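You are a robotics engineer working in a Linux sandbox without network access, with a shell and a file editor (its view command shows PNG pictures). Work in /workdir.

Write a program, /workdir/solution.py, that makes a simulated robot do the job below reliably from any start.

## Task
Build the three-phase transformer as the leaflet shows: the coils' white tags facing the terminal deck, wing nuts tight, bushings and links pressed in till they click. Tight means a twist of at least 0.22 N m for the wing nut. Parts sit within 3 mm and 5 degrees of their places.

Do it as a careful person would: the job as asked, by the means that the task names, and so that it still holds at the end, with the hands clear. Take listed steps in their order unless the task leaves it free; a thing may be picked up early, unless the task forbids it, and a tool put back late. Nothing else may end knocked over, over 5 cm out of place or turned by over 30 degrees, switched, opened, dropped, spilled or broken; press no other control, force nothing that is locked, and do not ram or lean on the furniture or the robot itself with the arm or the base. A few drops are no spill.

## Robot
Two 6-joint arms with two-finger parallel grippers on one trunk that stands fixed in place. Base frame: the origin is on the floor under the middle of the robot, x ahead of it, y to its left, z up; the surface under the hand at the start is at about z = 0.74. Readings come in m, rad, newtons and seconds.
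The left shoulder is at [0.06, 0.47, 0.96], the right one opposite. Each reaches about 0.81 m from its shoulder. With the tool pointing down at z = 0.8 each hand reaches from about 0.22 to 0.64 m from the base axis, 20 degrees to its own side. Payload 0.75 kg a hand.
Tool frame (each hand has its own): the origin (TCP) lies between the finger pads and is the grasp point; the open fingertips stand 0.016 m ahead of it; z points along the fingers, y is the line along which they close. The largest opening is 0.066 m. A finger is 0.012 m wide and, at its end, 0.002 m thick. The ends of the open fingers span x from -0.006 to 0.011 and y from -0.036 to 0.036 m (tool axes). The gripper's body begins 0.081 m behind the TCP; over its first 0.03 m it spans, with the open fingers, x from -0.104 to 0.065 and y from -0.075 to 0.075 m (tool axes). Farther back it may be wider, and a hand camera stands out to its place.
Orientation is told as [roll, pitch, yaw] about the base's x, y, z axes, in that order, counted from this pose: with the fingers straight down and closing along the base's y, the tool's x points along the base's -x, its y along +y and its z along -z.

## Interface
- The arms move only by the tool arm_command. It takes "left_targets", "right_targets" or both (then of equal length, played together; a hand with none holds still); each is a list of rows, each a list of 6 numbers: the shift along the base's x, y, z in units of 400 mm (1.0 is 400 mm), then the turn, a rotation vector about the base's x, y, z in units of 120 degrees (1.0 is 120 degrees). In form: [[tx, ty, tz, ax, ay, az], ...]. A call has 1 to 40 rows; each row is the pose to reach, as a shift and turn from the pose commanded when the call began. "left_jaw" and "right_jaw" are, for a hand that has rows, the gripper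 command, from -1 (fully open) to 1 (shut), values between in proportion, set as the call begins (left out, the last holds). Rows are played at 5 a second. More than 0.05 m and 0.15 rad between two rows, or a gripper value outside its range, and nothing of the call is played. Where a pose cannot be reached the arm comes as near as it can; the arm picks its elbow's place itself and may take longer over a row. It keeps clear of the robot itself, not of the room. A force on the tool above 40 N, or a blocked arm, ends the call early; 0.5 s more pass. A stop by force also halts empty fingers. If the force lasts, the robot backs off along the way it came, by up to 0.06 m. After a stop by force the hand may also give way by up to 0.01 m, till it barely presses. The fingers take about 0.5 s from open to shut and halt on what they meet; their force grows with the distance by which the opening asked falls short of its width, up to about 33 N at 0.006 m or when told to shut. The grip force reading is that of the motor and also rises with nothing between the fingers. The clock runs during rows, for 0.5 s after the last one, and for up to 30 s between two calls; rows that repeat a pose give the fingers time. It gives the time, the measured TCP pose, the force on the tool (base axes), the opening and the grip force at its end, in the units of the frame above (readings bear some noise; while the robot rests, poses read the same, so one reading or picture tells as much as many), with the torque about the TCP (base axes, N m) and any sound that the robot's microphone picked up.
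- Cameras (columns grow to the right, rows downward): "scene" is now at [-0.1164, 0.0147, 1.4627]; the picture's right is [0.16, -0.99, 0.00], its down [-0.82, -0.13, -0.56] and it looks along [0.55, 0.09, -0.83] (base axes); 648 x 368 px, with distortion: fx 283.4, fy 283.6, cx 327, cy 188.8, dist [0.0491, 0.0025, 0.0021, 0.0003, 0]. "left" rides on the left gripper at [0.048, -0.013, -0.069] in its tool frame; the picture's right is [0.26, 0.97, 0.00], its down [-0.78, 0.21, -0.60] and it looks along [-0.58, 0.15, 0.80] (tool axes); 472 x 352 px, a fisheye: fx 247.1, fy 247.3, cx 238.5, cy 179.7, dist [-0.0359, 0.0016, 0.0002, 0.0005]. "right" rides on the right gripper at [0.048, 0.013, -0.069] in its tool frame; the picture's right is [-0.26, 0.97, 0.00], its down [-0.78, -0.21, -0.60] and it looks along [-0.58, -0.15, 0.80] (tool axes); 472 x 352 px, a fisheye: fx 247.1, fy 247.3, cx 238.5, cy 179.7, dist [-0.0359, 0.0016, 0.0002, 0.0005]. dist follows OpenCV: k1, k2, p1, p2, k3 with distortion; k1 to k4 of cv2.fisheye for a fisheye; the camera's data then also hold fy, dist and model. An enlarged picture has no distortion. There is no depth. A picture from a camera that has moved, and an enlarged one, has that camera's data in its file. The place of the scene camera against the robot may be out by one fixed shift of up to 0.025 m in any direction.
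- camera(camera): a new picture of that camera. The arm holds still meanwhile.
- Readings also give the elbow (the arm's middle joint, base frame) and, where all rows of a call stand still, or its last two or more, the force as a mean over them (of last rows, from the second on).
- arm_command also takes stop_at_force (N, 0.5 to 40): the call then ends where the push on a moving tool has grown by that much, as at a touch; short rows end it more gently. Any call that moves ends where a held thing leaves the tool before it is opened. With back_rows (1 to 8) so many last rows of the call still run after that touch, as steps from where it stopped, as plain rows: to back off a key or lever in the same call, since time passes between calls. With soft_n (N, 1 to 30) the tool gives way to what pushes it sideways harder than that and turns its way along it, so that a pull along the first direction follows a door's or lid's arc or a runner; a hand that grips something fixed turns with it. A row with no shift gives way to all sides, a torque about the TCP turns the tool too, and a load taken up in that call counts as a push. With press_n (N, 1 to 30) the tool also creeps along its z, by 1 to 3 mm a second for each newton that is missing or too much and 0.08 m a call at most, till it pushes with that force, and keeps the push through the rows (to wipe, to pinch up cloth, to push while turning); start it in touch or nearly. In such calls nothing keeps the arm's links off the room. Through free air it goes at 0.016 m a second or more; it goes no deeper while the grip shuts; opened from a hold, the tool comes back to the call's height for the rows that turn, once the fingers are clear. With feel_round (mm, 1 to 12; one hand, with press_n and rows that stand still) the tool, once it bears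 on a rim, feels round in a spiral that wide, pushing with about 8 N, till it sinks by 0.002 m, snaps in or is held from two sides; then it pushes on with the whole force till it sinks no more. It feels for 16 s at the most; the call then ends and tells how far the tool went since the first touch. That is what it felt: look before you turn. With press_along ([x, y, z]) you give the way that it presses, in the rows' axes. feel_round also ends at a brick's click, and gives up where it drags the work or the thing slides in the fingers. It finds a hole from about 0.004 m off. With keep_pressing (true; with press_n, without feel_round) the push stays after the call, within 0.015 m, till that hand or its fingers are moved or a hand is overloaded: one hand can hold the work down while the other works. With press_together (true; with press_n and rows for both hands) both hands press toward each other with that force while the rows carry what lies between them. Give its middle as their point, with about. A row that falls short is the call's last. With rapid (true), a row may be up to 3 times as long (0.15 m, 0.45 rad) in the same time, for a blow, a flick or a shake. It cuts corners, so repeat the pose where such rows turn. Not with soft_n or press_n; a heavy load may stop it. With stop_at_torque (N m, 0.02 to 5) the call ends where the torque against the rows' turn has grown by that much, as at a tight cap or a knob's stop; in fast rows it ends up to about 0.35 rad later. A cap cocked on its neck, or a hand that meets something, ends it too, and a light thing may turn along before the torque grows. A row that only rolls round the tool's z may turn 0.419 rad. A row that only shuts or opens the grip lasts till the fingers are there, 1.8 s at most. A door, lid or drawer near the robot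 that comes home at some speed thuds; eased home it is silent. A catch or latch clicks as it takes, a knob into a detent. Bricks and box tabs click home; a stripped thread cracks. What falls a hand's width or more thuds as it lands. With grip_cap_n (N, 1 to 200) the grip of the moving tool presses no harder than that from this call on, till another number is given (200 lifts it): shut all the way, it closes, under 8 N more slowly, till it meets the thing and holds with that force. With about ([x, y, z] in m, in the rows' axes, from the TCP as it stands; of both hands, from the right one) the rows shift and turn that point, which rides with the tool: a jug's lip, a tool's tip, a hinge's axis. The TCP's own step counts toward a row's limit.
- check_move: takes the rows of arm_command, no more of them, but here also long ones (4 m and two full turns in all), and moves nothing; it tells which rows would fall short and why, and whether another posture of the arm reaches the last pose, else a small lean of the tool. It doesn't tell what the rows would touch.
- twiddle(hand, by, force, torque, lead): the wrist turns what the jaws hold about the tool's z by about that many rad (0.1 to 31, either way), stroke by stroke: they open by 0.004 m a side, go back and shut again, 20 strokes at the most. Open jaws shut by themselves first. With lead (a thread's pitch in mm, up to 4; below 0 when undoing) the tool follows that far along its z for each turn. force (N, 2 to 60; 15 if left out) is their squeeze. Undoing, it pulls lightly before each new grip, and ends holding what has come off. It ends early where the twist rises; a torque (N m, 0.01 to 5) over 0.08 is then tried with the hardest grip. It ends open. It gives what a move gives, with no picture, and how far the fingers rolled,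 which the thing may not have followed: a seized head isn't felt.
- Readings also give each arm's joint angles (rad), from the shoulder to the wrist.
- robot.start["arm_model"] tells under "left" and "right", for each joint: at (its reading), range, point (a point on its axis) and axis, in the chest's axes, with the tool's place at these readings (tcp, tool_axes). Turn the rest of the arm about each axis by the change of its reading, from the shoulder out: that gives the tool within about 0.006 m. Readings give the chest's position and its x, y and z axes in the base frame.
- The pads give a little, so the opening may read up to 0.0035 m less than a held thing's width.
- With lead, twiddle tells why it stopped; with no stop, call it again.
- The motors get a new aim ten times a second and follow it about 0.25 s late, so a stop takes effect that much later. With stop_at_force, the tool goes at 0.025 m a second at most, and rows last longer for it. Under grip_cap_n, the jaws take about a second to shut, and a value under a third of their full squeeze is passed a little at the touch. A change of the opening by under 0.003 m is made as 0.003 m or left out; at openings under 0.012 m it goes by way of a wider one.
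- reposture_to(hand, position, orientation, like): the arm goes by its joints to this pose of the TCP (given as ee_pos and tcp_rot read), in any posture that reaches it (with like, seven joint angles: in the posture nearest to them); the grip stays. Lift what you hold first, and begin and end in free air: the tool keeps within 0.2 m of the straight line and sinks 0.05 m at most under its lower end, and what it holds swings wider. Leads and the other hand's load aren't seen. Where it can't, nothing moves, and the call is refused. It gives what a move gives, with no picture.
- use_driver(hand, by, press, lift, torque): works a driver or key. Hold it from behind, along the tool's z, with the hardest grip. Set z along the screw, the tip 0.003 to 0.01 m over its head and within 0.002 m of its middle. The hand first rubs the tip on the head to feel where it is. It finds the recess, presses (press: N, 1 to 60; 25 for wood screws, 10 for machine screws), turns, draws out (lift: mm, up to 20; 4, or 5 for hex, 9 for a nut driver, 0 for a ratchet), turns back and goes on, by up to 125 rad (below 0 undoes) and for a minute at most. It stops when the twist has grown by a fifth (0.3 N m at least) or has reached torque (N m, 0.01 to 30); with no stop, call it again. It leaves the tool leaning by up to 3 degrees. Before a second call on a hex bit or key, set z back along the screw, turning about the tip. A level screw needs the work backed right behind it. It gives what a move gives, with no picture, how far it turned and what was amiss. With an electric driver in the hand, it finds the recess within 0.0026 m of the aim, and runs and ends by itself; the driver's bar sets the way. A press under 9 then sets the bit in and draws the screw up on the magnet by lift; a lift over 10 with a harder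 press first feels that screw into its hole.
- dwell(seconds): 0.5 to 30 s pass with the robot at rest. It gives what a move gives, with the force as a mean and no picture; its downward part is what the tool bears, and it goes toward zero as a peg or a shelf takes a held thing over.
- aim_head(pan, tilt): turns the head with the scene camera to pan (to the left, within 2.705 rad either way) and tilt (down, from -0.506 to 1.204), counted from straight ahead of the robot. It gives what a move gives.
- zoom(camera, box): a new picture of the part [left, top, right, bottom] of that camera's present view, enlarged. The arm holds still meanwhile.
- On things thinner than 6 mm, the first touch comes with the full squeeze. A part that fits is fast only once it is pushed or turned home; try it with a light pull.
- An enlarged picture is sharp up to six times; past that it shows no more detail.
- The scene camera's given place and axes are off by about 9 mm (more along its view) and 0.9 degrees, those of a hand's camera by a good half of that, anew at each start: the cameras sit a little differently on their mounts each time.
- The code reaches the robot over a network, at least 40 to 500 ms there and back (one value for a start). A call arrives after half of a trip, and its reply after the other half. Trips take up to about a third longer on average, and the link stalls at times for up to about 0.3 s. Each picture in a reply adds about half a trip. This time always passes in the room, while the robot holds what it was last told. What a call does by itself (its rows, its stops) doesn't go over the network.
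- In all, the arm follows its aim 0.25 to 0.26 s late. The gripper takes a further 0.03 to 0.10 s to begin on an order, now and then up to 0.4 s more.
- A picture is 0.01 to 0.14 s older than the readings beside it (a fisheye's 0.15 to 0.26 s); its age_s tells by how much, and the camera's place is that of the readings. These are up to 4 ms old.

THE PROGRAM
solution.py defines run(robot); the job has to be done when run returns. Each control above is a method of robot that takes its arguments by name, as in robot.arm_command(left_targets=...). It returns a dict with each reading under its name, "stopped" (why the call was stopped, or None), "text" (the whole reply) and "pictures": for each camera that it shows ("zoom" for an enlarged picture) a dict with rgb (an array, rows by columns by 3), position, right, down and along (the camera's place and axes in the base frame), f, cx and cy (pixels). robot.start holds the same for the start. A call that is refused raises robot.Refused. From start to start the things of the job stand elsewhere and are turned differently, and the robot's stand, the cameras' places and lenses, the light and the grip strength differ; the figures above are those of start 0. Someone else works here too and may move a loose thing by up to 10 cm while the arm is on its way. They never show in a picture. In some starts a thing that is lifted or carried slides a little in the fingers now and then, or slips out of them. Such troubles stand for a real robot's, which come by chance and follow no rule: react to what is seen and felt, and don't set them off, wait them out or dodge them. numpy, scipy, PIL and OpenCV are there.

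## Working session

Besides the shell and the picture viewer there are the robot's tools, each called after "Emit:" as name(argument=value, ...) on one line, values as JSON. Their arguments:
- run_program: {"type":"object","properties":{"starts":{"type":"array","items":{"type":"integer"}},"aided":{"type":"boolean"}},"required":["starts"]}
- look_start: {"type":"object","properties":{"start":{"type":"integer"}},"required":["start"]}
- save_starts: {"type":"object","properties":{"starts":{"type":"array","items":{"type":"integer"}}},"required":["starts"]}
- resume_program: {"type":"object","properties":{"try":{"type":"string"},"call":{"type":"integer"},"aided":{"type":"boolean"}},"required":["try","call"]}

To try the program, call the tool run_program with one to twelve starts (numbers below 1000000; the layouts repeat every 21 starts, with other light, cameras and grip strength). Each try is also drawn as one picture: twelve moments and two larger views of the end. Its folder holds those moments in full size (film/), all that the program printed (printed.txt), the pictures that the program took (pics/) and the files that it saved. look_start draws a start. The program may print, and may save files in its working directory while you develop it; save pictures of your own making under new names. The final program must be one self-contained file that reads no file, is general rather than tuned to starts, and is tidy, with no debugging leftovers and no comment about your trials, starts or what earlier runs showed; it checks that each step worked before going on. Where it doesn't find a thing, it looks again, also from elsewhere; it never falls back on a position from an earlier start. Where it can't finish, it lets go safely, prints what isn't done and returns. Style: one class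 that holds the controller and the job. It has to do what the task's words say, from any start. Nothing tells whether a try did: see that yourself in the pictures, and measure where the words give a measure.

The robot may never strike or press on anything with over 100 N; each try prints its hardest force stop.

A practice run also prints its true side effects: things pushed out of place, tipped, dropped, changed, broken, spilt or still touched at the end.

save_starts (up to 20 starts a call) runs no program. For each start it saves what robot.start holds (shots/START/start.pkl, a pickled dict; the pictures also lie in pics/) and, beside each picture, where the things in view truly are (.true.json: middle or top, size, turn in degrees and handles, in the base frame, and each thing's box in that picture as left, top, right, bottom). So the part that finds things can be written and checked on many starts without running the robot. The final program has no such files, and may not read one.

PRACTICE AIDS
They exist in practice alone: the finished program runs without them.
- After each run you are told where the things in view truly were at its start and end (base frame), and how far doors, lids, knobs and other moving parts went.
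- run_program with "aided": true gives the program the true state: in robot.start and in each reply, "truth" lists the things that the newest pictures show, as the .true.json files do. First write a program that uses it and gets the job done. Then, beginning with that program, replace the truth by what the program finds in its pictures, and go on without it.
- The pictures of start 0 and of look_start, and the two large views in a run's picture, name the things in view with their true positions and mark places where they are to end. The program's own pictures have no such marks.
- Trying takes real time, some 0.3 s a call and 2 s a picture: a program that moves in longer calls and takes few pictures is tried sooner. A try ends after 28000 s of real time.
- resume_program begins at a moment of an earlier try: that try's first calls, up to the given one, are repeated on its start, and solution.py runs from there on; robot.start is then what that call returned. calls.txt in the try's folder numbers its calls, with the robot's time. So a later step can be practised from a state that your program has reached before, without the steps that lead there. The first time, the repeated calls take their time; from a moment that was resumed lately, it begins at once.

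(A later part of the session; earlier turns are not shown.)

```bash
cd /workdir && cat src/head.py src/kin.py src/shapes.py
```

```text
from itertools import product
from types import SimpleNamespace

import cv2
import numpy as np
from scipy.spatial import ConvexHull
from scipy.spatial.transform import Rotation

# ---------------------------------------------------------------- frames

X, Y, Z = np.eye(3)
DOWN = np.diag([-1.0, 1.0, -1.0])


def turn(vector):
    return Rotation.from_rotvec(vector).as_matrix()


def turn_of(matrix):
    return Rotation.from_matrix(matrix[:3, :3]).as_rotvec()


def spin(axis, angle):
    c, s = np.cos(angle), np.sin(angle)
    i, j = (axis + 1) % 3, (axis + 2) % 3
    m = np.eye(3)
    m[i, i], m[i, j], m[j, i], m[j, j] = c, -s, s, c
    return m


def pose(position=(0, 0, 0), rotation=None):
    m = np.eye(4)
    m[:3, 3] = position
    if rotation is not None:
        m[:3, :3] = rotation
    return m


def inverse(m):
    return pose(-m[:3, :3].T @ m[:3, 3], m[:3, :3].T)


def apply(m, points):
    return np.asarray(points) @ m[:3, :3].T + m[:3, 3]


def unit(v):
    return v / np.maximum(np.linalg.norm(v, axis=-1, keepdims=True), 1e-12)


def wrap(angle):
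    return (angle + np.pi) % (2 * np.pi) - np.pi


def aimed(yaw, tilt):
    """Tool axes for fingers that lean by tilt from straight down toward the heading yaw."""
    return spin(2, yaw) @ spin(1, -tilt) @ DOWN


# ---------------------------------------------------------------- arms

SIDE = {"left": -1.0, "right": 1.0}
SHOULDER = {"left": np.array([0.06, 0.47, 0.96]), "right": np.array([0.06, -0.47, 0.96])}
UPPER, ELBOW_SET, FOREARM, HAND = 0.30585, 0.19595, 0.3, 0.1997
LOW = np.array([-3.054, -1.815, 0.035, -3.054, -1.833, -3.054])
HIGH = np.array([3.054, 1.222, 3.107, 3.054, 2.199, 3.054])


def chain(hand, q):
    """Tool pose, and a point and the direction of each joint's axis."""
    s, start = SIDE[hand], SHOULDER[hand]
    r1 = spin(2, s * q[0])
    elbow = start + r1 @ spin(1, q[1] + ELBOW_SET) @ Z * UPPER
    r3 = r1 @ spin(1, q[1] + q[2])
    wrist = elbow + r3[:, 2] * FOREARM
    r4 = r3 @ spin(2, s * q[3])
    r6 = r4 @ spin(1, q[4]) @ spin(2, s * q[5])
    points = np.array([start, start, elbow, wrist, wrist, wrist])
    axes = np.array([s * Z, r1[:, 1], r1[:, 1], s * r3[:, 2], r4[:, 1], s * r6[:, 2]])
    return pose(wrist + r6[:, 2] * HAND, r6), points, axes


def solve_arm(hand, tool):
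    """Joint angles with the elbow up and the wrist bent forward; None beyond reach."""
    s = SIDE[hand]
    v = tool[:3, 3] - tool[:3, 2] * HAND - SHOULDER[hand]
    bend = (far ** 2 - UPPER ** 2 - FOREARM ** 2) / (2 * UPPER * FOREARM)
    if abs(bend) >= 1:
        return None
    bend = np.arccos(bend)
    heading = np.arctan2(v[1], v[0])
    lean = np.arccos(v[2] / far) - np.arctan2(FOREARM * np.sin(bend), UPPER + FOREARM * np.cos(bend))
    m = (spin(2, heading) @ spin(1, lean + bend)).T @ tool[:3, :3]
    return np.array([s * heading, lean - ELBOW_SET, bend + ELBOW_SET, s * np.arctan2(m[1, 2], m[0, 2]),
                     np.arccos(np.clip(m[2, 2], -1, 1)), s * np.arctan2(m[2, 1], -m[2, 0])])
# ---------------------------------------------------------------- shapes
# A shape holds convex solids (for sight lines and clearances) and points along its edges,
# each with the two faces that meet there (for matching pictures). Sizes are given in mm.

MM = 0.001
PAINTS = ["grey", "steel", "white", "brown", "maroon", "blue", "brass", "tan", "copper", "yellow", "green", "red",
          "dark"]


def edge_rows(a, b, normals, into, paints, sharp, step):
    """Rows of point, tangent, two normals, the way into the first face, two paints and sharpness."""
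    a, b = np.atleast_2d(a), np.atleast_2d(b)
    count = max(1, int(round(np.linalg.norm(b[0] - a[0]) / step)))
    rest = np.column_stack([unit(b - a), np.atleast_2d(normals[0]), np.atleast_2d(normals[1]), np.atleast_2d(into),
                            np.tile([PAINTS.index(paints[0]), PAINTS.index(paints[1]), sharp], (len(a), 1))])
    return np.vstack([np.column_stack([(a + (b - a) * (i + 0.5) / count) * MM, rest]) for i in range(count)])


def hull(corners, paint, step=3.0, sharp=False, seen=True):
    corners = np.asarray(corners, float)
    outer = ConvexHull(corners)
    rows = [np.zeros((0, 18))]
    for i, (face, beside) in enumerate(zip(outer.simplices, outer.neighbors) if seen else ()):
        for k, j in enumerate(beside):
            first, second = outer.equations[i, :3], outer.equations[j, :3]
            if j > i and first @ second < 0.9995:
                a, b = corners[np.delete(face, k)]
                into = np.cross(first, unit(b - a))
                into *= np.sign(into @ (corners[face[k]] - a))
                rows.append(edge_rows(a, b, (first, second), into, (paint, paint), sharp and first @ second < 0.5, step))
    return SimpleNamespace(edges=np.vstack(rows), solids=[corners[outer.vertices] * MM])


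def box(xs, ys, zs, paint, bevel=0.0, **options):
    low, high = np.array([xs, ys, zs], float).T
    signs = np.array(list(product((-1, 1), repeat=3)))
    corners = [(low + high) / 2 + signs * ((high - low) / 2 - bevel * (1 - axis)) for axis in np.eye(3)]
    return hull(np.unique(np.vstack(corners), axis=0), paint, **options)


def lathe(profile, at=(0, 0), step=3.0, solids=(), creases=()):
    """A turned shape. The profile lists (radius, height, paint of the face that follows), outside going up.

    Solids are (bore, [(radius, height), ...]) for each convex stretch.
    """
    sides = 48 if max(p[0] for p in profile) > 8 else 24
    angle = np.arange(sides) * 2 * np.pi / sides
    half = np.pi / sides
    centre = np.array([*at, 0.0])

    def around(radial, axial, phase):
        return np.column_stack([radial * np.cos(angle + phase), radial * np.sin(angle + phase), np.full(sides, axial)])

    rz = np.array([p[:2] for p in profile], float)
    ways = unit(np.diff(rz, axis=0))
    rows = []
    for i, (dr, dz) in enumerate(ways):
        paint = profile[i][2]
        if abs(dz) > 0.2:
            rows.append(edge_rows(around(*rz[i], 0) + centre, around(*rz[i + 1], 0) + centre,
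                                  (around(dz, -dr, half), around(dz, -dr, -half)), around(1, 0, np.pi / 2),
                                  (paint, paint), False, step))
        if i:
            (pr, pz), before = ways[i - 1], profile[i - 1][2]
            marked = before != paint or i in creases
            if marked or pr * dz - pz * dr > 0.01:
                ring, along = around(*rz[i], half) + centre, around(0.01, 0, half + np.pi / 2)
                every = max(1, int(step / (2 * half * rz[i, 0])))
                rows.append(edge_rows(ring - along, ring + along, (around(dz, -dr, half), around(pz, -pr, half)),
                                      around(dr, dz, half), (paint, before), marked, step)[::every])
    blocks = []
    for bore, outline in solids:
        rings = np.array([around(r, z, 0)[::sides // 12] + centre for r, z in outline])
        if bore:
            inner = np.array([around(bore * 1.04, z, 0)[::sides // 12] + centre for z in (outline[0][1], outline[-1][1])])
            both = np.concatenate([rings, inner])
            blocks += [both[:, [k - 1, k]].reshape(-1, 3) * MM for k in range(12)]
        else:
            blocks.append(rings.reshape(-1, 3) * MM)
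    return SimpleNamespace(edges=np.vstack(rows), solids=blocks)


def rod(radius, zs, paint, at=(0, 0), bevel=0.0, step=3.0):
    top = [(radius, zs[1] - bevel), (radius - bevel, zs[1])] if bevel else [(radius, zs[1])]
    outline = [(radius, zs[0])] + top
    return lathe([(r, z, paint) for r, z in [(0, zs[0])] + outline + [(0, zs[1])]], at, step, [(0, outline)])


def shape(*pieces):
    solids = [s for p in pieces for s in p.solids]
    planes = [np.unique(ConvexHull(s).equations.round(7), axis=0) for s in solids]
    most = max(map(len, planes))
    middles = np.array([(s.min(0) + s.max(0)) / 2 for s in solids])
    corners = np.vstack(solids)
    return SimpleNamespace(
        edges=np.vstack([p.edges for p in pieces]), solids=solids, corners=corners, middles=middles,
        planes=np.array([np.vstack([p] + [p[:1]] * (most - len(p))) for p in planes]),
        radii=np.array([np.linalg.norm(s - m, axis=1).max() for s, m in zip(solids, middles)]),
        middle=(corners.min(0) + corners.max(0)) / 2, reach=np.linalg.norm(np.ptp(corners, axis=0)) / 2)


def hidden(eye, points, body, where, grow):
    """Which points lie behind the body, grown by that much, as seen from the eye."""
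    back = inverse(where)
    eye, points = apply(back, eye), apply(back, points)
    rays = points - eye
    length = np.linalg.norm(rays, axis=1)
    to_middle = body.middles - eye
    ahead = np.clip(rays @ to_middle.T / length[:, None], 0, length[:, None])
    off = (to_middle ** 2).sum(1) - 2 * ahead * (rays @ to_middle.T) / length[:, None] + ahead ** 2
    ray, solid = np.nonzero(off < (body.radii + max(grow, 0)) ** 2)
    planes = body.planes[solid]
    height = planes[:, :, :3] @ eye + planes[:, :, 3] - grow
    rate = np.einsum("nkc,nc->nk", planes[:, :, :3], rays[ray])
    cross = -height / np.where(np.abs(rate) < 1e-12, 1e-12, rate)
    enter = np.where(rate < -1e-12, cross, 0).max(1, initial=0)
    leave = np.where(rate >= -1e-12, cross, 1).min(1, initial=1)
    result = np.zeros(len(points), bool)
    result[ray[(enter < leave) & (enter < 1 - (0.0006 + 3 * max(grow, 0)) / length[ray])]] = True
    return result


def gap_to(points, body, where, limit=0.03):
    """The least distance from the points to the body (below zero inside it), up to limit."""
    points = apply(inverse(where), points)
    points = points[np.linalg.norm(points - body.middle, axis=1) < body.reach + limit]
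    near = ((points[:, None] - body.middles) ** 2).sum(2) < (body.radii + limit) ** 2
    point, solid = np.nonzero(near)
    planes = body.planes[solid]
    return (np.einsum("nkc,nc->nk", planes[:, :, :3], points[point]) + planes[:, :, 3]).max(1).min(initial=limit)
```

```bash
cd /workdir && cat src/vision.py src/models.py
```

```text
# ---------------------------------------------------------------- matching shapes to pictures

TABLE_COLOUR = np.array([0.72, 0.88, 1.10])
TINTS = {"grey": (0.02, 0.0, 0.12), "steel": (0.02, 0.02, 0.12), "white": (0.03, 0.06, 0.1),
         "brown": (0.36, 0.24, 0.12), "maroon": (0.68, 0.34, 0.15), "blue": (-0.3, -0.6, 0.12),
         "brass": (0.22, 0.58, 0.14), "tan": (0.18, 0.38, 0.1), "copper": (0.5, 0.55, 0.15),
         "yellow": (0.2, 0.72, 0.14), "green": (-0.65, 0.2, 0.16), "red": (0.75, 0.35, 0.15),
         "dark": (0.04, 0.02, 0.14)}
TINT_TABLE = np.array([TINTS[p] for p in PAINTS], np.float32)


def tint(rgb):
    top = rgb.max(-1) + 0.04
    return np.stack([(rgb[..., 0] - rgb[..., 1]) / top, ((rgb[..., 0] + rgb[..., 1]) / 2 - rgb[..., 2]) / top], -1)


def likeness(tints, paint):
    """How well tints fit a paint, from 0 to 1; gloss may wash a paint out by half."""
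    wanted, spread = TINT_TABLE[paint, :2], TINT_TABLE[paint, 2]
    share = np.clip((tints * wanted).sum(-1) / ((wanted ** 2).sum(-1) + 1e-6), 0.55, 1.25)
    return np.exp(-0.5 * ((tints - share[..., None] * wanted) ** 2).sum(-1) / spread ** 2)


def make_view(picture, where, gains):
    rgb = (picture["rgb"] / 255.0 * gains).astype(np.float32)
    return SimpleNamespace(rgb=rgb, where=where, f=picture["f"], centre=np.array([picture["cx"], picture["cy"]]) - 0.5,
                           size=np.array(rgb.shape[1::-1]), blurred={})


def smoothed(view, sigma):
    if sigma not in view.blurred:
        view.blurred[sigma] = cv2.GaussianBlur(view.rgb, (0, 0), sigma)
    return view.blurred[sigma]


def project(view, points):
    local = apply(inverse(view.where), points)
    depth = np.maximum(local[..., 2:], 1e-3)
    return local[..., :2] / depth * view.f + view.centre, depth[..., 0]


def sample(image, pixels):
    return cv2.remap(image, np.ascontiguousarray(pixels, np.float32), None, cv2.INTER_LINEAR,
                     borderMode=cv2.BORDER_REPLICATE)


def outline(view, body, where, others=(), most=500):
    """The body's edge points that this view shows, with their normals in the picture, pointing off the paint."""
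    rows, eye = body.edges, apply(inverse(where), view.where[:3, 3])
    sight = unit(eye - rows[:, :3])
    first, second = (sight * rows[:, 6:9]).sum(1), (sight * rows[:, 9:12]).sum(1)
    crease = (rows[:, 17] > 0) & (np.minimum(first, second) > 0.08)
    index = np.nonzero(((first > 0) != (second > 0)) | crease)[0]
    points = apply(where, rows[index, :3])
    pixels, depth = project(view, points)
    inside = (depth > 0.015) & (pixels > 3).all(1) & (pixels < view.size - 4).all(1)
    index, points = index[inside], points[inside]
    for blocker, place, grow in [(body, where, -0.0002)] + list(others):
        free = ~hidden(view.where[:3, 3], points, blocker, place, grow)
        index, points = index[free], points[free]
    if len(index) > most:
        index = index[np.linspace(0, len(index) - 1, most).astype(int)]
    rows, crease, front = rows[index], crease[index], first[index] > 0
    pixels, _ = project(view, apply(where, rows[:, :3]))
    along = unit(project(view, apply(where, rows[:, :3] + 1e-4 * rows[:, 3:6]))[0] - pixels)
    normals = np.column_stack([along[:, 1], -along[:, 0]])
    away = np.where(crease[:, None], -rows[:, 12:15], rows[:, 6:9] + rows[:, 9:12])
    normals *= np.sign(((project(view, apply(where, rows[:, :3] + 1e-4 * away))[0] - pixels) * normals).sum(1))[:, None]
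    return SimpleNamespace(index=index, points=rows[:, :3], pixels=pixels, normals=normals, crease=crease,
                           paint=np.where(front, rows[:, 15], rows[:, 16]).astype(int))


def edge_strength(inner, outer, paint, crease):
    contrast = np.linalg.norm(inner - outer, axis=-1) / (inner.max(-1) + outer.max(-1) + 0.15)
    own = likeness(tint(inner), paint)
    other = np.where(crease, 1, 1 - 0.6 * likeness(tint(outer), paint))
    return contrast / (contrast + 0.12) * (0.1 + 0.9 * own) * other


def find_edges(view, seen, reach):
    """For each outline point: how far along its normal the best edge lies, and how clear that is."""
    steps = np.arange(-reach - 3, reach + 4)
    along = np.column_stack([-seen.normals[:, 1], seen.normals[:, 0]])
    line = seen.pixels[:, None] + steps[:, None] * seen.normals[:, None]
    colours = sum(sample(smoothed(view, 0.7), line + k * along[:, None]) for k in (-1.0, 0.0, 1.0)) / 3
    slope = np.linalg.norm(colours[:, 2:] - colours[:, :-2], axis=2)[:, 1:-1]
    before, here, after = slope[:, :-2], slope[:, 1:-1], slope[:, 2:]
    strength = edge_strength(colours[:, 1:-5], colours[:, 5:-1], seen.paint[:, None], seen.crease[:, None])
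    strength = strength * ((here >= before) & (here > after))
    shift = steps[3:-3] + 0.5 * (before - after) / np.minimum(before - 2 * here + after, -1e-6)
    best = np.argmax(strength * np.exp(-0.5 * (steps[3:-3] / (0.6 * reach)) ** 2), axis=1)
    row = np.arange(len(best))
    return np.where(strength[row, best] > 0, shift[row, best], reach), strength[row, best]


def nudged(where, step, pivot):
    """The pose shifted by step[:3] and turned by step[3:] about the pivot."""
    rotation = turn(step[3:])
    return pose(pivot + step[:3] + rotation @ (where[:3, 3] - pivot), rotation @ where[:3, :3])


def offset(where, origin, pivot):
    """The step that nudges origin to where."""
    return np.r_[apply(where @ inverse(origin), pivot) - pivot, turn_of(where[:3, :3] @ origin[:3, :3].T)]


def belief(shift, angle, axes=np.eye(3)):
    """Information matrix of a pose known to so many mm and degrees along and about these axes."""
    weights = np.r_[np.broadcast_to(np.multiply(shift, MM), 3), np.broadcast_to(np.radians(angle), 3)] ** -2.0
    both = np.kron(np.eye(2), axes)
    return both @ np.diag(weights) @ both.T


def refine(views, body, start, expected, prior, others=(), reaches=(8, 6, 4, 3, 3)):
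    """Fit the body's pose to the edges in the views; prior tells how firmly the expected pose is held."""
    where, pivot = start, apply(expected, body.middle)
    result = SimpleNamespace(where=start, score=0.0, count=0, support=0.0, information=prior)
    for reach in reaches:
        slopes, misses, strengths = [], [], []
        for view in views:
            seen = outline(view, body, where, others)
            if len(seen.index) == 0:
                continue
            miss, strength = find_edges(view, seen, reach)
            points = apply(where, seen.points)
            depth = project(view, points)[1]
            across = np.column_stack([seen.normals * view.f, -(seen.normals * (seen.pixels - view.centre)).sum(1)])
            push = across @ view.where[:3, :3].T / depth[:, None]
            slopes.append(np.column_stack([push, np.cross(points - pivot, push)]))
            misses.append(miss)
            strengths.append(strength)
        if sum(map(len, misses)) < 8:
            return result
        slope, miss, strength = np.vstack(slopes), np.concatenate(misses), np.concatenate(strengths)
        strayed, step = offset(where, expected, pivot), np.zeros(6)
        for scale in (0.7 * reach, 0.4 * reach, 0.25 * reach):
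            weight = np.minimum(strength / 0.4, 1) ** 2 / (1 + ((miss - slope @ step) / scale) ** 2) ** 2 * 0.5
            information = slope.T @ (slope * weight[:, None]) + prior
            step = np.linalg.solve(information, slope.T @ (weight * miss) - prior @ strayed)
        where = nudged(where, step, pivot)
        agree = np.minimum(strength / 0.4, 1) * np.exp(-0.5 * ((miss - slope @ step) / 1.2) ** 2)
        result = SimpleNamespace(where=where, score=agree.mean(), count=len(agree), support=agree.sum(),
                                 information=information)
    return result


def slide(view, body, where, radius, others=(), cells=7):
    """Shift the body across the line of sight, by up to radius, to where its outline fits best."""
    seen = outline(view, body, where, others, most=150)
    if len(seen.index) < 8:
        return where, 0.0
    depth = np.median(project(view, apply(where, seen.points))[1])
    cell = max(1.0, round(radius * view.f / depth / cells))
    grid = np.array(list(product(np.arange(-cells, cells + 1) * cell, repeat=2)))
    image = smoothed(view, min(0.5 * cell + 0.3, 3.3))
    spots, side = seen.pixels[:, None] + grid, (0.6 * cell + 1) * seen.normals[:, None]
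    strength = edge_strength(sample(image, spots - side), sample(image, spots + side), seen.paint[:, None],
                             seen.crease[:, None]).mean(0)
    best = np.argmax(strength * (1 - 0.05 * (grid ** 2).sum(1) / (cells * cell) ** 2))
    return pose(view.where[:3, :2] @ grid[best] * depth / view.f) @ where, strength[best]
# ---------------------------------------------------------------- the kit and the gripper

TABLE = 0.74
PITCH = 68.0
LIMB_FOOT, LIMB_TOP, STUD_TOP = 31.8, 109.0, 139.5
DECK, PIN_X, PIN_TOP, SOCKET_X, SOCKET_TOP = 20.0, -64.0, 32.5, -98.5, 29.5


def base_shape():
    pieces = [box((-119, 35), (-119, 119), (0, 10.4), "grey", seen=False),
              box((-115.1, -44.5), (-97.5, 97.5), (10.4, DECK), "brown", step=4),
              box((-12.7, 12.7), (-82, 82), (10, LIMB_FOOT - 1), "grey", seen=False)]
    for s in (-1, 1):
        pieces += [box(sorted((s * 12.7, s * 21.3)), (-97.7, 97.7), (10.4, LIMB_FOOT), "maroon", step=4),
                   rod(3.1, (LIMB_TOP, STUD_TOP), "steel", (0, s * PITCH), 0.8, 2)]
        pieces += [rod(11.15, (DECK, SOCKET_TOP), "blue", (SOCKET_X, s * y), 1.5, 2.5) for y in (22, 46)]
    for y, paint in ((PITCH, "yellow"), (0, "green"), (-PITCH, "red")):
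        pieces += [rod(12.7, (LIMB_FOOT - 1, LIMB_TOP), "grey", (0, y), 1.5),
                   rod(2.6, (DECK, PIN_TOP), "brass", (PIN_X, y), 1.2, 2),
                   box((-105.3, -91.2), (y - 8, y + 8), (DECK, DECK + 0.3), paint, step=2.5)]
    return shape(*pieces)


def tube(bore, radius, height, paint, lead, bands=()):
    wall = [(radius - 0.7, 0), (radius, 0.7), (radius, height - 0.7), (radius - 0.7, height)]
    stripes = [(radius, z, p) for low, high in bands for z, p in ((low, "copper"), (high, paint))]
    mouth = [(bore, lead), (bore + lead, 0)]
    before, after = mouth + wall[:2], wall[2:] + [(bore + lead, height), (bore, height - lead)] + mouth
    return lathe([(r, z, paint) for r, z in before] + stripes + [(r, z, paint) for r, z in after],
                 solids=[(bore, wall)], step=2.5)


def outer_coil(paint):
    return shape(tube(20.5, 29, 56, paint, 2, [(4, 13.8), (42.2, 52)]),
                 box((22.4, 30.1), (-7.1, 7.1), (11.8, 56.4), "white", step=1.2))


def nut_shape():
    boss = [(7.2, 0), (8, 0.8), (8, 11.4), (7.2, 12.2)]
    wing = [(5, 1.6), (14, 5), (18, 11), (18, 19), (15, 22), (10, 21), (5, 9.9)]
    return shape(lathe([(r, z, "brass") for r, z in [(0, 0)] + boss + [(0, 12.2)]], solids=[(0, boss)], step=1.2),
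                 *[hull([(s * x, y, z) for x, z in wing for y in (-2, 2)], "brass", step=1.2) for s in (-1, 1)])


def bushing_shape():
    foot = [(10.7, 0), (11.7, 1), (11.7, 13), (10.7, 14)]
    sheds = [[(8, z - 2), (12.8, z - 0.3), (12.8, z + 0.3), (8, z + 3)] for z in (16, 25.7, 35.6)]
    profile = [(r, z, "brass") for r, z in [(0, 0)] + foot[:3]]
    profile += [(r, z, "white") for r, z in foot[3:] + sum(sheds, [])[1:] + [(8, 42.8)]]
    profile += [(r, z, "brass") for r, z in [(5.9, 42.8), (5.9, 46.9), (2.9, 46.9), (2.9, 53), (0, 53)]]
    stretches = [foot, [(8, 14), (8, 42.8)], [(5.9, 42.8), (5.9, 46.9)], [(2.9, 46.9), (2.9, 53)]] + sheds
    return shape(lathe(profile, solids=[(0, s) for s in stretches], step=1.5))


def link_shape():
    pin = [(1.1, -8.0), (1.9, -6.4), (1.9, 0)]
    return shape(box((-18, 18), (-7.1, 7.1), (0, 26.2), "blue", 1.0, step=2),
                 *[lathe([(r, z, "brass") for r, z in [(0, -8.3)] + pin], (x, 0), 0.8, [(0, pin)]) for x in (-12, 12)])


def yoke_shape():
    return shape(box((-81, 81), (-12, 12), (0, 21), "grey", sharp=True),
                 *[box((x - 6.5, x + 6.5), (-6.5, 6.5), (20.9, 21.1), "white", step=2) for x in (-PITCH, PITCH)])


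def finger_pieces(opening):
    tip = [(-2.5, 0, 16), (7.5, 0, 16), (-2.5, 1.67, 16), (7.5, 1.67, 16)]
    waist = [(-15.2, 3.44, -20), (17.5, 3.44, -20), (-15.2, 18, -20), (14.4, 18, -20)]
    root = [(x, y, z) for x, z in ((-26, -50), (24, -40), (-26, -81), (22, -81)) for y in (7, 31)]
    pieces = []
    for s in (-1, 1):
        end, rest = (np.array(c) * [1, s, 1] + [0, s * opening / MM / 2, 0] for c in (tip + waist, waist + root))
        pieces += [hull(end, "dark", step=1.5), hull(rest, "dark", seen=False)]
        pieces[-2].edges = pieces[-2].edges[pieces[-2].edges[:, 2] > -0.019]
    return pieces


def palm_pieces(hand):
    side = SIDE[hand]
    blocks = [((-20, 26), (-75, 75), (-111, -81)), ((-22, 26), (-18, 18), (-150, -111)),
              ((-104, -58), (-22, 22), (-128, -84)), ((-60, -20), (-14, 14), (-140, -108)),
              ((26, 50), (side * 8 - 7, side * 8 + 7), (-98, -80)), ((45, 65), (side * 15 - 9, side * 15 + 9), (-90, -70)),
              ((-24, 24), (-30, 30), (-220, -150))]
    return [box(*b, "dark", seen=False) for b in blocks]


def gripper_shape(hand, opening):
    return shape(*finger_pieces(opening), *palm_pieces(hand))


BASE = base_shape()
SHAPES = {"ring": shape(tube(13.55, 28, 11, "tan", 0.9)),
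          "inner": shape(tube(13.4, 19.5, 64, "white", 2.3, [(4.5, 59.5)])),
          "yellow": outer_coil("yellow"), "green": outer_coil("green"), "red": outer_coil("red"),
          "yoke": yoke_shape(), "nut": nut_shape(), "bushing": bushing_shape(), "link": link_shape()}
```

```bash
cd /workdir && cat tools/lib.py tools/mini.py tools/sm.py && cat solution.py | head -150
```

```text
import os,json,pickle,sys,time
_W='/workdir/'
for _f in os.environ.get('PIECES','head kin shapes vision models').split():
    if os.path.exists(_W+f'src/{_f}.py'): exec(compile(open(_W+f'src/{_f}.py').read(),_f,'exec'))
from sm import mont
np.set_printoptions(suppress=True,linewidth=170,precision=3)
def campose(p):
    u,_,v=np.linalg.svd(np.array([p['right'],p['down'],p['along']]).T); return pose(p['position'],u@v)
def toolpose(st,h): return pose(st[h+'_ee_pos'],Rotation.from_euler('xyz',st[h+'_tcp_rot']).as_matrix()@DOWN)
def loadpic(f):
    p=json.load(open(f+'.json')); p['rgb']=cv2.imread(f+'.png')[:,:,::-1].copy(); return p
def autogain(rgb):
    a=rgb.reshape(-1,3).astype(float)+1; m=(a[:,2]>a[:,0]*1.1)&(a[:,2]<a[:,0]*2.1)&(a[:,1]>a[:,0]*1.02)&(a[:,1]<a[:,2])
    c=np.median(a[m]/a[m].mean(1,keepdims=True),0); g=TABLE_COLOUR/c; return g/g.mean()
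def overlay(view,items,sc=2,crop=None):
    im=cv2.resize((np.clip(view.rgb,0,1)*255).astype(np.uint8),None,fx=sc,fy=sc,interpolation=cv2.INTER_CUBIC)
    allp=[]
    for it in items:
        body,where=it[:2]; s=outline(view,body,where,it[2] if len(it)>2 else (),most=3000)
        if not len(s.index): continue
        miss,st=find_edges(view,s,3); allp.append(s.pixels)
        for u,m,k in zip(s.pixels,miss,st):
            c=(0,255,0) if abs(m)<1 and k>0.2 else (255,0,255)
            cv2.circle(im,tuple(int(x) for x in np.round(((u+0.5)*sc-0.5)*16)),12,c,-1,cv2.LINE_AA,4)
    if crop and allp:
        c=((np.vstack(allp).min(0)+np.vstack(allp).max(0))/2*sc).astype(int); c=np.clip(c,crop//2,np.array(im.shape[1::-1])-crop//2)
        im=im[c[1]-crop//2:c[1]+crop//2,c[0]-crop//2:c[0]+crop//2]
    return im
import numpy as np, pickle, time
from scipy.spatial.transform import Rotation as Rot
R0=np.diag([-1.,1,-1])
def rpy2R(r): return Rot.from_euler('xyz',r).as_matrix()@R0
def R2rpy(R): return Rot.from_matrix(R@R0.T).as_euler('xyz')
def rv(R): return Rot.from_matrix(R).as_rotvec()
def ev(v): return Rot.from_rotvec(v).as_matrix()
def tool(yaw=0,tilt=0,roll=0):
    # tilt>0: fingers point forward (camera low)
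    return ev([0,0,np.radians(yaw)])@ev([0,-np.radians(tilt),0])@ev([np.radians(roll),0,0])@R0
class Mini:
    def __init__(s,robot):
        s.r=robot; s.last=robot.start; s.log=[]; s.n=0
    def call(s,name,**k):
        t=time.time()
        r=getattr(s.r,name)(**k); s.n+=1
        if 'left_ee_pos' in r: s.last=r
        s.log.append(dict(n=s.n,name=name,args=k,real=time.time()-t,reply={a:b for a,b in r.items() if a!='pictures'}))
        return r
    def pose(s,h): return np.array(s.last[h+'_ee_pos']),rpy2R(s.last[h+'_tcp_rot'])
    def rel(s,h,dp,dr=(0,0,0),step=0.04,astep=0.12,hold=1,**k):
        dp=np.array(dp,float); dr=np.array(dr,float)
        n=max(1,int(np.ceil(max(np.linalg.norm(dp)/step,np.linalg.norm(dr)/astep))))
        fs=[i/n for i in range(1,n+1)]+[1]*hold
        rows=[list(dp*f/0.4)+list(dr*f/np.radians(120)) for f in fs]
        return s.call('arm_command',**{h+'_targets':rows},**k)
    def go(s,h,p,R=None,it=1,**k):
        for _ in range(it):
            p0,Rc=s.pose(h)
            r=s.rel(h,np.array(p)-p0,rv((Rc if R is None else R)@Rc.T),**k)
        return r
    def jaw(s,h,v,**k): return s.call('arm_command',**{h+'_targets':[[0]*6]*2,h+'_jaw':v},**k)
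    def save(s): pickle.dump(s.log,open('log.pkl','wb'))
import pickle,cv2,numpy as np
def mont(ims,cols,out,labels=None,sc=1):
    ims=[np.ascontiguousarray(i[:,:,::-1]) for i in ims]
    if sc!=1: ims=[cv2.resize(i,None,fx=sc,fy=sc,interpolation=cv2.INTER_AREA if sc<1 else cv2.INTER_CUBIC) for i in ims]
    h=max(i.shape[0] for i in ims); w=max(i.shape[1] for i in ims); rows=(len(ims)+cols-1)//cols
    M=np.zeros((rows*h,cols*w,3),np.uint8)
    for k,i in enumerate(ims):
        if labels: cv2.putText(i,str(labels[k]),(3,12),0,0.45,(0,255,255),1)
        M[k//cols*h:k//cols*h+i.shape[0],k%cols*w:k%cols*w+i.shape[1]]=i
    cv2.imwrite(out,M)
from itertools import product
from types import SimpleNamespace

import cv2
import numpy as np
from scipy.spatial import ConvexHull
from scipy.spatial.transform import Rotation

# ---------------------------------------------------------------- frames

X, Y, Z = np.eye(3)
DOWN = np.diag([-1.0, 1.0, -1.0])


def turn(vector):
    return Rotation.from_rotvec(vector).as_matrix()


def turn_of(matrix):
    return Rotation.from_matrix(matrix[:3, :3]).as_rotvec()


def spin(axis, angle):
    c, s = np.cos(angle), np.sin(angle)
    i, j = (axis + 1) % 3, (axis + 2) % 3
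    m = np.eye(3)
    m[i, i], m[i, j], m[j, i], m[j, j] = c, -s, s, c
    return m


def pose(position=(0, 0, 0), rotation=None):
    m = np.eye(4)
    m[:3, 3] = position
    if rotation is not None:
        m[:3, :3] = rotation
    return m


def inverse(m):
    return pose(-m[:3, :3].T @ m[:3, 3], m[:3, :3].T)


def apply(m, points):
    return np.asarray(points) @ m[:3, :3].T + m[:3, 3]


def unit(v):
    return v / np.maximum(np.linalg.norm(v, axis=-1, keepdims=True), 1e-12)


def wrap(angle):
    return (angle + np.pi) % (2 * np.pi) - np.pi


def aimed(yaw, tilt):
    """Tool axes for fingers that lean by tilt from straight down toward the heading yaw."""
    return spin(2, yaw) @ spin(1, -tilt) @ DOWN


# ---------------------------------------------------------------- arms

SIDE = {"left": -1.0, "right": 1.0}
SHOULDER = {"left": np.array([0.06, 0.47, 0.96]), "right": np.array([0.06, -0.47, 0.96])}
UPPER, ELBOW_SET, FOREARM, HAND = 0.30585, 0.19595, 0.3, 0.1997
LOW = np.array([-3.054, -1.815, 0.035, -3.054, -1.833, -3.054])
HIGH = np.array([3.054, 1.222, 3.107, 3.054, 2.199, 3.054])


def chain(hand, q):
    """Tool pose, and a point and the direction of each joint's axis."""
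    s, start = SIDE[hand], SHOULDER[hand]
    r1 = spin(2, s * q[0])
    elbow = start + r1 @ spin(1, q[1] + ELBOW_SET) @ Z * UPPER
    r3 = r1 @ spin(1, q[1] + q[2])
    wrist = elbow + r3[:, 2] * FOREARM
    r4 = r3 @ spin(2, s * q[3])
    r6 = r4 @ spin(1, q[4]) @ spin(2, s * q[5])
    points = np.array([start, start, elbow, wrist, wrist, wrist])
    axes = np.array([s * Z, r1[:, 1], r1[:, 1], s * r3[:, 2], r4[:, 1], s * r6[:, 2]])
    return pose(wrist + r6[:, 2] * HAND, r6), points, axes


def solve_arm(hand, tool):
    """Joint angles with the elbow up and the wrist bent forward; None beyond reach."""
    s = SIDE[hand]
    v = tool[:3, 3] - tool[:3, 2] * HAND - SHOULDER[hand]
    bend = (far ** 2 - UPPER ** 2 - FOREARM ** 2) / (2 * UPPER * FOREARM)
    if abs(bend) >= 1:
        return None
    bend = np.arccos(bend)
    heading = np.arctan2(v[1], v[0])
    lean = np.arccos(v[2] / far) - np.arctan2(FOREARM * np.sin(bend), UPPER + FOREARM * np.cos(bend))
    m = (spin(2, heading) @ spin(1, lean + bend)).T @ tool[:3, :3]
    return np.array([s * heading, lean - ELBOW_SET, bend + ELBOW_SET, s * np.arctan2(m[1, 2], m[0, 2]),
                     np.arccos(np.clip(m[2, 2], -1, 1)), s * np.arctan2(m[2, 1], -m[2, 0])])
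# ---------------------------------------------------------------- shapes
# A shape holds convex solids (for sight lines and clearances) and points along its edges,
# each with the two faces that meet there (for matching pictures). Sizes are given in mm.

MM = 0.001
PAINTS = ["grey", "steel", "white", "brown", "maroon", "blue", "brass", "tan", "copper", "yellow", "green", "red",
          "dark"]


def edge_rows(a, b, normals, into, paints, sharp, step):
    """Rows of point, tangent, two normals, the way into the first face, two paints and sharpness."""
    a, b = np.atleast_2d(a), np.atleast_2d(b)
    count = max(1, int(round(np.linalg.norm(b[0] - a[0]) / step)))
    rest = np.column_stack([unit(b - a), np.atleast_2d(normals[0]), np.atleast_2d(normals[1]), np.atleast_2d(into),
                            np.tile([PAINTS.index(paints[0]), PAINTS.index(paints[1]), sharp], (len(a), 1))])
    return np.vstack([np.column_stack([(a + (b - a) * (i + 0.5) / count) * MM, rest]) for i in range(count)])


def hull(corners, paint, step=3.0, sharp=False, seen=True):
    corners = np.asarray(corners, float)
    outer = ConvexHull(corners)
    rows = [np.zeros((0, 18))]
    for i, (face, beside) in enumerate(zip(outer.simplices, outer.neighbors) if seen else ()):
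        for k, j in enumerate(beside):
            first, second = outer.equations[i, :3], outer.equations[j, :3]
            if j > i and first @ second < 0.9995:
                a, b = corners[np.delete(face, k)]
                into = np.cross(first, unit(b - a))
                into *= np.sign(into @ (corners[face[k]] - a))
                rows.append(edge_rows(a, b, (first, second), into, (paint, paint), sharp and first @ second < 0.5, step))
    return SimpleNamespace(edges=np.vstack(rows), solids=[corners[outer.vertices] * MM])


def box(xs, ys, zs, paint, bevel=0.0, **options):
    low, high = np.array([xs, ys, zs], float).T
    signs = np.array(list(product((-1, 1), repeat=3)))
    corners = [(low + high) / 2 + signs * ((high - low) / 2 - bevel * (1 - axis)) for axis in np.eye(3)]
    return hull(np.unique(np.vstack(corners), axis=0), paint, **options)


def lathe(profile, at=(0, 0), step=3.0, solids=(), creases=()):
    """A turned shape. The profile lists (radius, height, paint of the face that follows), outside going up.

    Solids are (bore, [(radius, height), ...]) for each convex stretch.
    """
    sides = 48 if max(p[0] for p in profile) > 8 else 24
    angle = np.arange(sides) * 2 * np.pi / sides
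    half = np.pi / sides
    centre = np.array([*at, 0.0])

    def around(radial, axial, phase):
        return np.column_stack([radial * np.cos(angle + phase), radial * np.sin(angle + phase), np.full(sides, axial)])

    rz = np.array([p[:2] for p in profile], float)
```

View /workdir/start0/pics/000_scene.png

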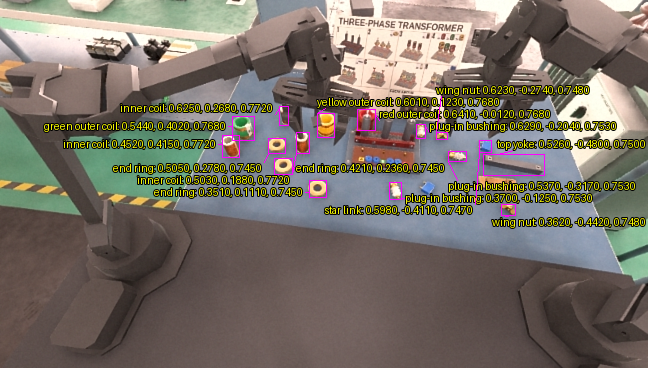

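```bash
cd /workdir && ls v runs runs/006_start0 shots/0 shots/0/pics && python -c "
import json
d=json.load(open('shots/0/pics/000_scene.true.json'))
print(type(d))
for t in (d if isinstance(d,list) else d.get('things',d)): print(t)
" | cut -c1-260; tail -60 solution.py
```

```text
runs:
002_start1
003_start0
004_start0
005_start0
006_start0
006_start6

runs/006_start0:
calls.txt
film
film.png
log.pkl
pics
printed.txt
shots.pkl
solution.py

shots/0:
pics
start.pkl

shots/0/pics:
000_left.json
000_left.png
000_left.true.json
000_right.json
000_right.png
000_right.true.json
000_scene.json
000_scene.png
000_scene.true.json

v:
a.png
b.png
c.png
<class 'dict'>
{'name': 'end ring', 'centre': [0.421, 0.236, 0.745], 'size': [0.056, 0.056, 0.011], 'yaw': 22.0, 'tilt': 0, 'foot_top_z': [0.74, 0.751], 'box': [274, 158, 292, 174]}
{'name': 'inner coil', 'centre': [0.503, 0.188, 0.772], 'size': [0.039, 0.039, 0.064], 'yaw': 63.0, 'tilt': 0, 'foot_top_z': [0.74, 0.804], 'box': [296, 132, 309, 153]}
{'name': 'yellow outer coil', 'centre': [0.601, 0.123, 0.768], 'size': [0.058, 0.058, 0.056], 'yaw': -165.0, 'tilt': 0, 'foot_top_z': [0.74, 0.796], 'box': [317, 113, 334, 137]}
{'name': 'end ring', 'centre': [0.351, 0.111, 0.745], 'size': [0.056, 0.056, 0.011], 'yaw': 70.0, 'tilt': 0, 'foot_top_z': [0.74, 0.751], 'box': [309, 180, 326, 197]}
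{'name': 'inner coil', 'centre': [0.625, 0.268, 0.772], 'size': [0.039, 0.039, 0.064], 'yaw': 170.0, 'tilt': 0, 'foot_top_z': [0.74, 0.804], 'box': [279, 106, 288, 125]}
{'name': 'green outer coil', 'centre': [0.544, 0.402, 0.768], 'size': [0.058, 0.058, 0.056], 'yaw': -27.0, 'tilt': 0, 'foot_top_z': [0.74, 0.796], 'box': [232, 116, 254, 140]}
{'name': 'end ring', 'centre': [0.505, 0.278, 0.745], 'size': [0.056, 0.056, 0.011], 'yaw': -84.0, 'tilt': 0, 'foot_top_z': [0.74, 0.751], 'box': [268, 138, 285, 153]}
{'name': 'inner coil', 'centre': [0.452, 0.415, 0.772], 'size': [0.039, 0.039, 0.064], 'yaw': -179.0, 'tilt': 0, 'foot_top_z': [0.74, 0.804], 'box': [222, 135, 239, 157]}
{'name': 'red outer coil', 'centre': [0.641, -0.012, 0.768], 'size': [0.058, 0.058, 0.056], 'yaw': 44.0, 'tilt': 0, 'foot_top_z': [0.74, 0.796], 'box': [357, 109, 375, 130]}
{'name': 'top yoke', 'centre': [0.526, -0.48, 0.75], 'size': [0.162, 0.024, 0.021], 'yaw': 83.0, 'tilt': 0, 'foot_top_z': [0.74, 0.761], 'box': [483, 154, 544, 175]}
{'name': 'plug-in bushing', 'centre': [0.629, -0.204, 0.753], 'size': [0.026, 0.026, 0.053], 'yaw': -85.0, 'tilt': 90, 'foot_top_z': [0.737, 0.768], 'box': [416, 124, 425, 138]}
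{'name': 'plug-in bushing', 'centre': [0.537, -0.317, 0.753], 'size': [0.026, 0.026, 0.053], 'yaw': 82.0, 'tilt': 90, 'foot_top_z': [0.74, 0.766], 'box': [448, 151, 466, 161]}
{'name': 'plug-in bushing', 'centre': [0.37, -0.125, 0.753], 'size': [0.026, 0.026, 0.053], 'yaw': 18.0, 'tilt': 90, 'foot_top_z': [0.74, 0.766], 'box': [389, 182, 401, 199]}
{'name': 'wing nut', 'centre': [0.623, -0.274, 0.748], 'size': [0.036, 0.016, 0.022], 'yaw': -82.0, 'tilt': 90, 'foot_top_z': [0.74, 0.756], 'box': [436, 132, 447, 139]}
{'name': 'star link', 'centre': [0.598, -0.411, 0.747], 'size': [0.036, 0.014, 0.034], 'yaw': -17.0, 'tilt': 90, 'foot_top_z': [0.74, 0.754], 'box': [479, 140, 491, 152]}
{'name': 'wing nut', 'centre': [0.362, -0.442, 0.748], 'size': [0.036, 0.016, 0.022], 'yaw': -126.0, 'tilt': 90, 'foot_top_z': [0.74, 0.756], 'box': [501, 204, 515, 215]}
    def __init__(s,robot):
        s.r=robot; s.last=robot.start; s.log=[]; s.n=0
    def call(s,name,**k):
        t=time.time()
        r=getattr(s.r,name)(**k); s.n+=1
        if 'left_ee_pos' in r: s.last=r
        s.log.append(dict(n=s.n,name=name,args=k,real=time.time()-t,reply={a:b for a,b in r.items() if a!='pictures'}))
        return r
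    def pose(s,h): return np.array(s.last[h+'_ee_pos']),rpy2R(s.last[h+'_tcp_rot'])
    def rel(s,h,dp,dr=(0,0,0),step=0.04,astep=0.12,hold=1,**k):
        dp=np.array(dp,float); dr=np.array(dr,float)
        n=max(1,int(np.ceil(max(np.linalg.norm(dp)/step,np.linalg.norm(dr)/astep))))
        fs=[i/n for i in range(1,n+1)]+[1]*hold
        rows=[list(dp*f/0.4)+list(dr*f/np.radians(120)) for f in fs]
        return s.call('arm_command',**{h+'_targets':rows},**k)
    def go(s,h,p,R=None,it=1,**k):
        for _ in range(it):
            p0,Rc=s.pose(h)
            r=s.rel(h,np.array(p)-p0,rv((Rc if R is None else R)@Rc.T),**k)
        return r
    def jaw(s,h,v,**k): return s.call('arm_command',**{h+'_targets':[[0]*6]*2,h+'_jaw':v},**k)
    def save(s): pickle.dump(s.log,open('log.pkl','wb'))
def run(robot):
    m=Mini(robot); shots=[]; rng=np.random.default_rng(1)
    def shot(tag,cam,box=None):
        r=m.call('camera',camera=cam) if box is None else m.call('zoom',camera=cam,box=[float(b) for b in box])
        shots.append(dict(tag=tag,cam=cam,pic=r['pictures'][cam if box is None else 'zoom'],state={k:v for k,v in m.last.items() if k not in('pictures','text')}))
    def T(h): return pose(*m.pose(h))
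    def jgo(h,goal):
        T0=T(h); q0=solve_arm(h,T0); q1=solve_arm(h,goal)
        for n in range(1,60):
            P=[chain(h,q0+(q1-q0)*i/n)[0] for i in range(n+1)]
            if all(np.linalg.norm(a[:3,3]-b[:3,3])<0.04 and np.linalg.norm(turn_of(a@inverse(b)))<0.12 for a,b in zip(P,P[1:])): break
        P=P[1:]+[P[-1]]
        rows=[list((a[:3,3]-T0[:3,3])/0.4)+list(turn_of(a[:3,:3]@T0[:3,:3].T)/np.radians(120)) for a in P]
        m.call('arm_command',**{h+'_targets':rows})
    B=np.array([0.53,-0.068,0.78]) if abs(robot.start['left_ee_pos'][0]-0.2764)<0.002 else np.array([0.53,0.039,0.78])
    park={h:pose((0.3,-SIDE[h]*0.45,1.08),aimed(0,0)) for h in SIDE}
    for h in SIDE: jgo(h,park[h])
    m.call('aim_head',pan=0,tilt=0.9); shot('scene','scene'); shot('scenez','scene',[250,100,400,200])
    for h in SIDE:
        s=SIDE[h]; g=gripper_shape(h,0.066).corners
        for j in(0,-1): m.jaw(h,j); shot('fing',h,[118,70,358,290])
        goals=[]
        while len(goals)<36:
            R=spin(2,s*rng.uniform(-0.5,1.7))@spin(1,-rng.uniform(-0.3,1.2))@spin(0,rng.uniform(-.5,.5))@DOWN
            p=B+rng.normal(0,0.025,3)+[0,0,0.03]-R@(np.array([-0.58,-0.15*s,0.80])*rng.uniform(0.17,0.3))-R@np.array([0.048,0.013*s,-0.069])
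            G=pose(p,R); q=solve_arm(h,G); c=apply(G,g)
            if q is None or q[2]<0.5 or (q<LOW+.1).any() or (q>HIGH-.1).any() or q[4]<0.35 or abs(q[3])>1.7 or c[:,0].max()>0.64: continue
            if (c[:,2]<np.where(c[:,0]>0.5,0.92,0.84)).any(): continue
            goals.append(G)
        for G in goals:
            jgo(h,G); shot('base',h,[68,30,408,330])
        G=pose((0.42,B[1]-s*0.1,0.9),aimed(s*0.6,0.7)); jgo(h,G); shot('fine',h,[68,30,408,330])
        for ax in range(3):
            for d in(1,1,1,2,-1,-1,-1,-2,-2,2):
                m.rel(h,np.eye(3)[ax]*d*MM); shot('fine',h,[68,30,408,330])
        jgo(h,park[h])
    pickle.dump(shots,open('shots.pkl','wb')); m.save()
    print([l['reply']['stopped'] for l in m.log if l['reply']['stopped']])
```

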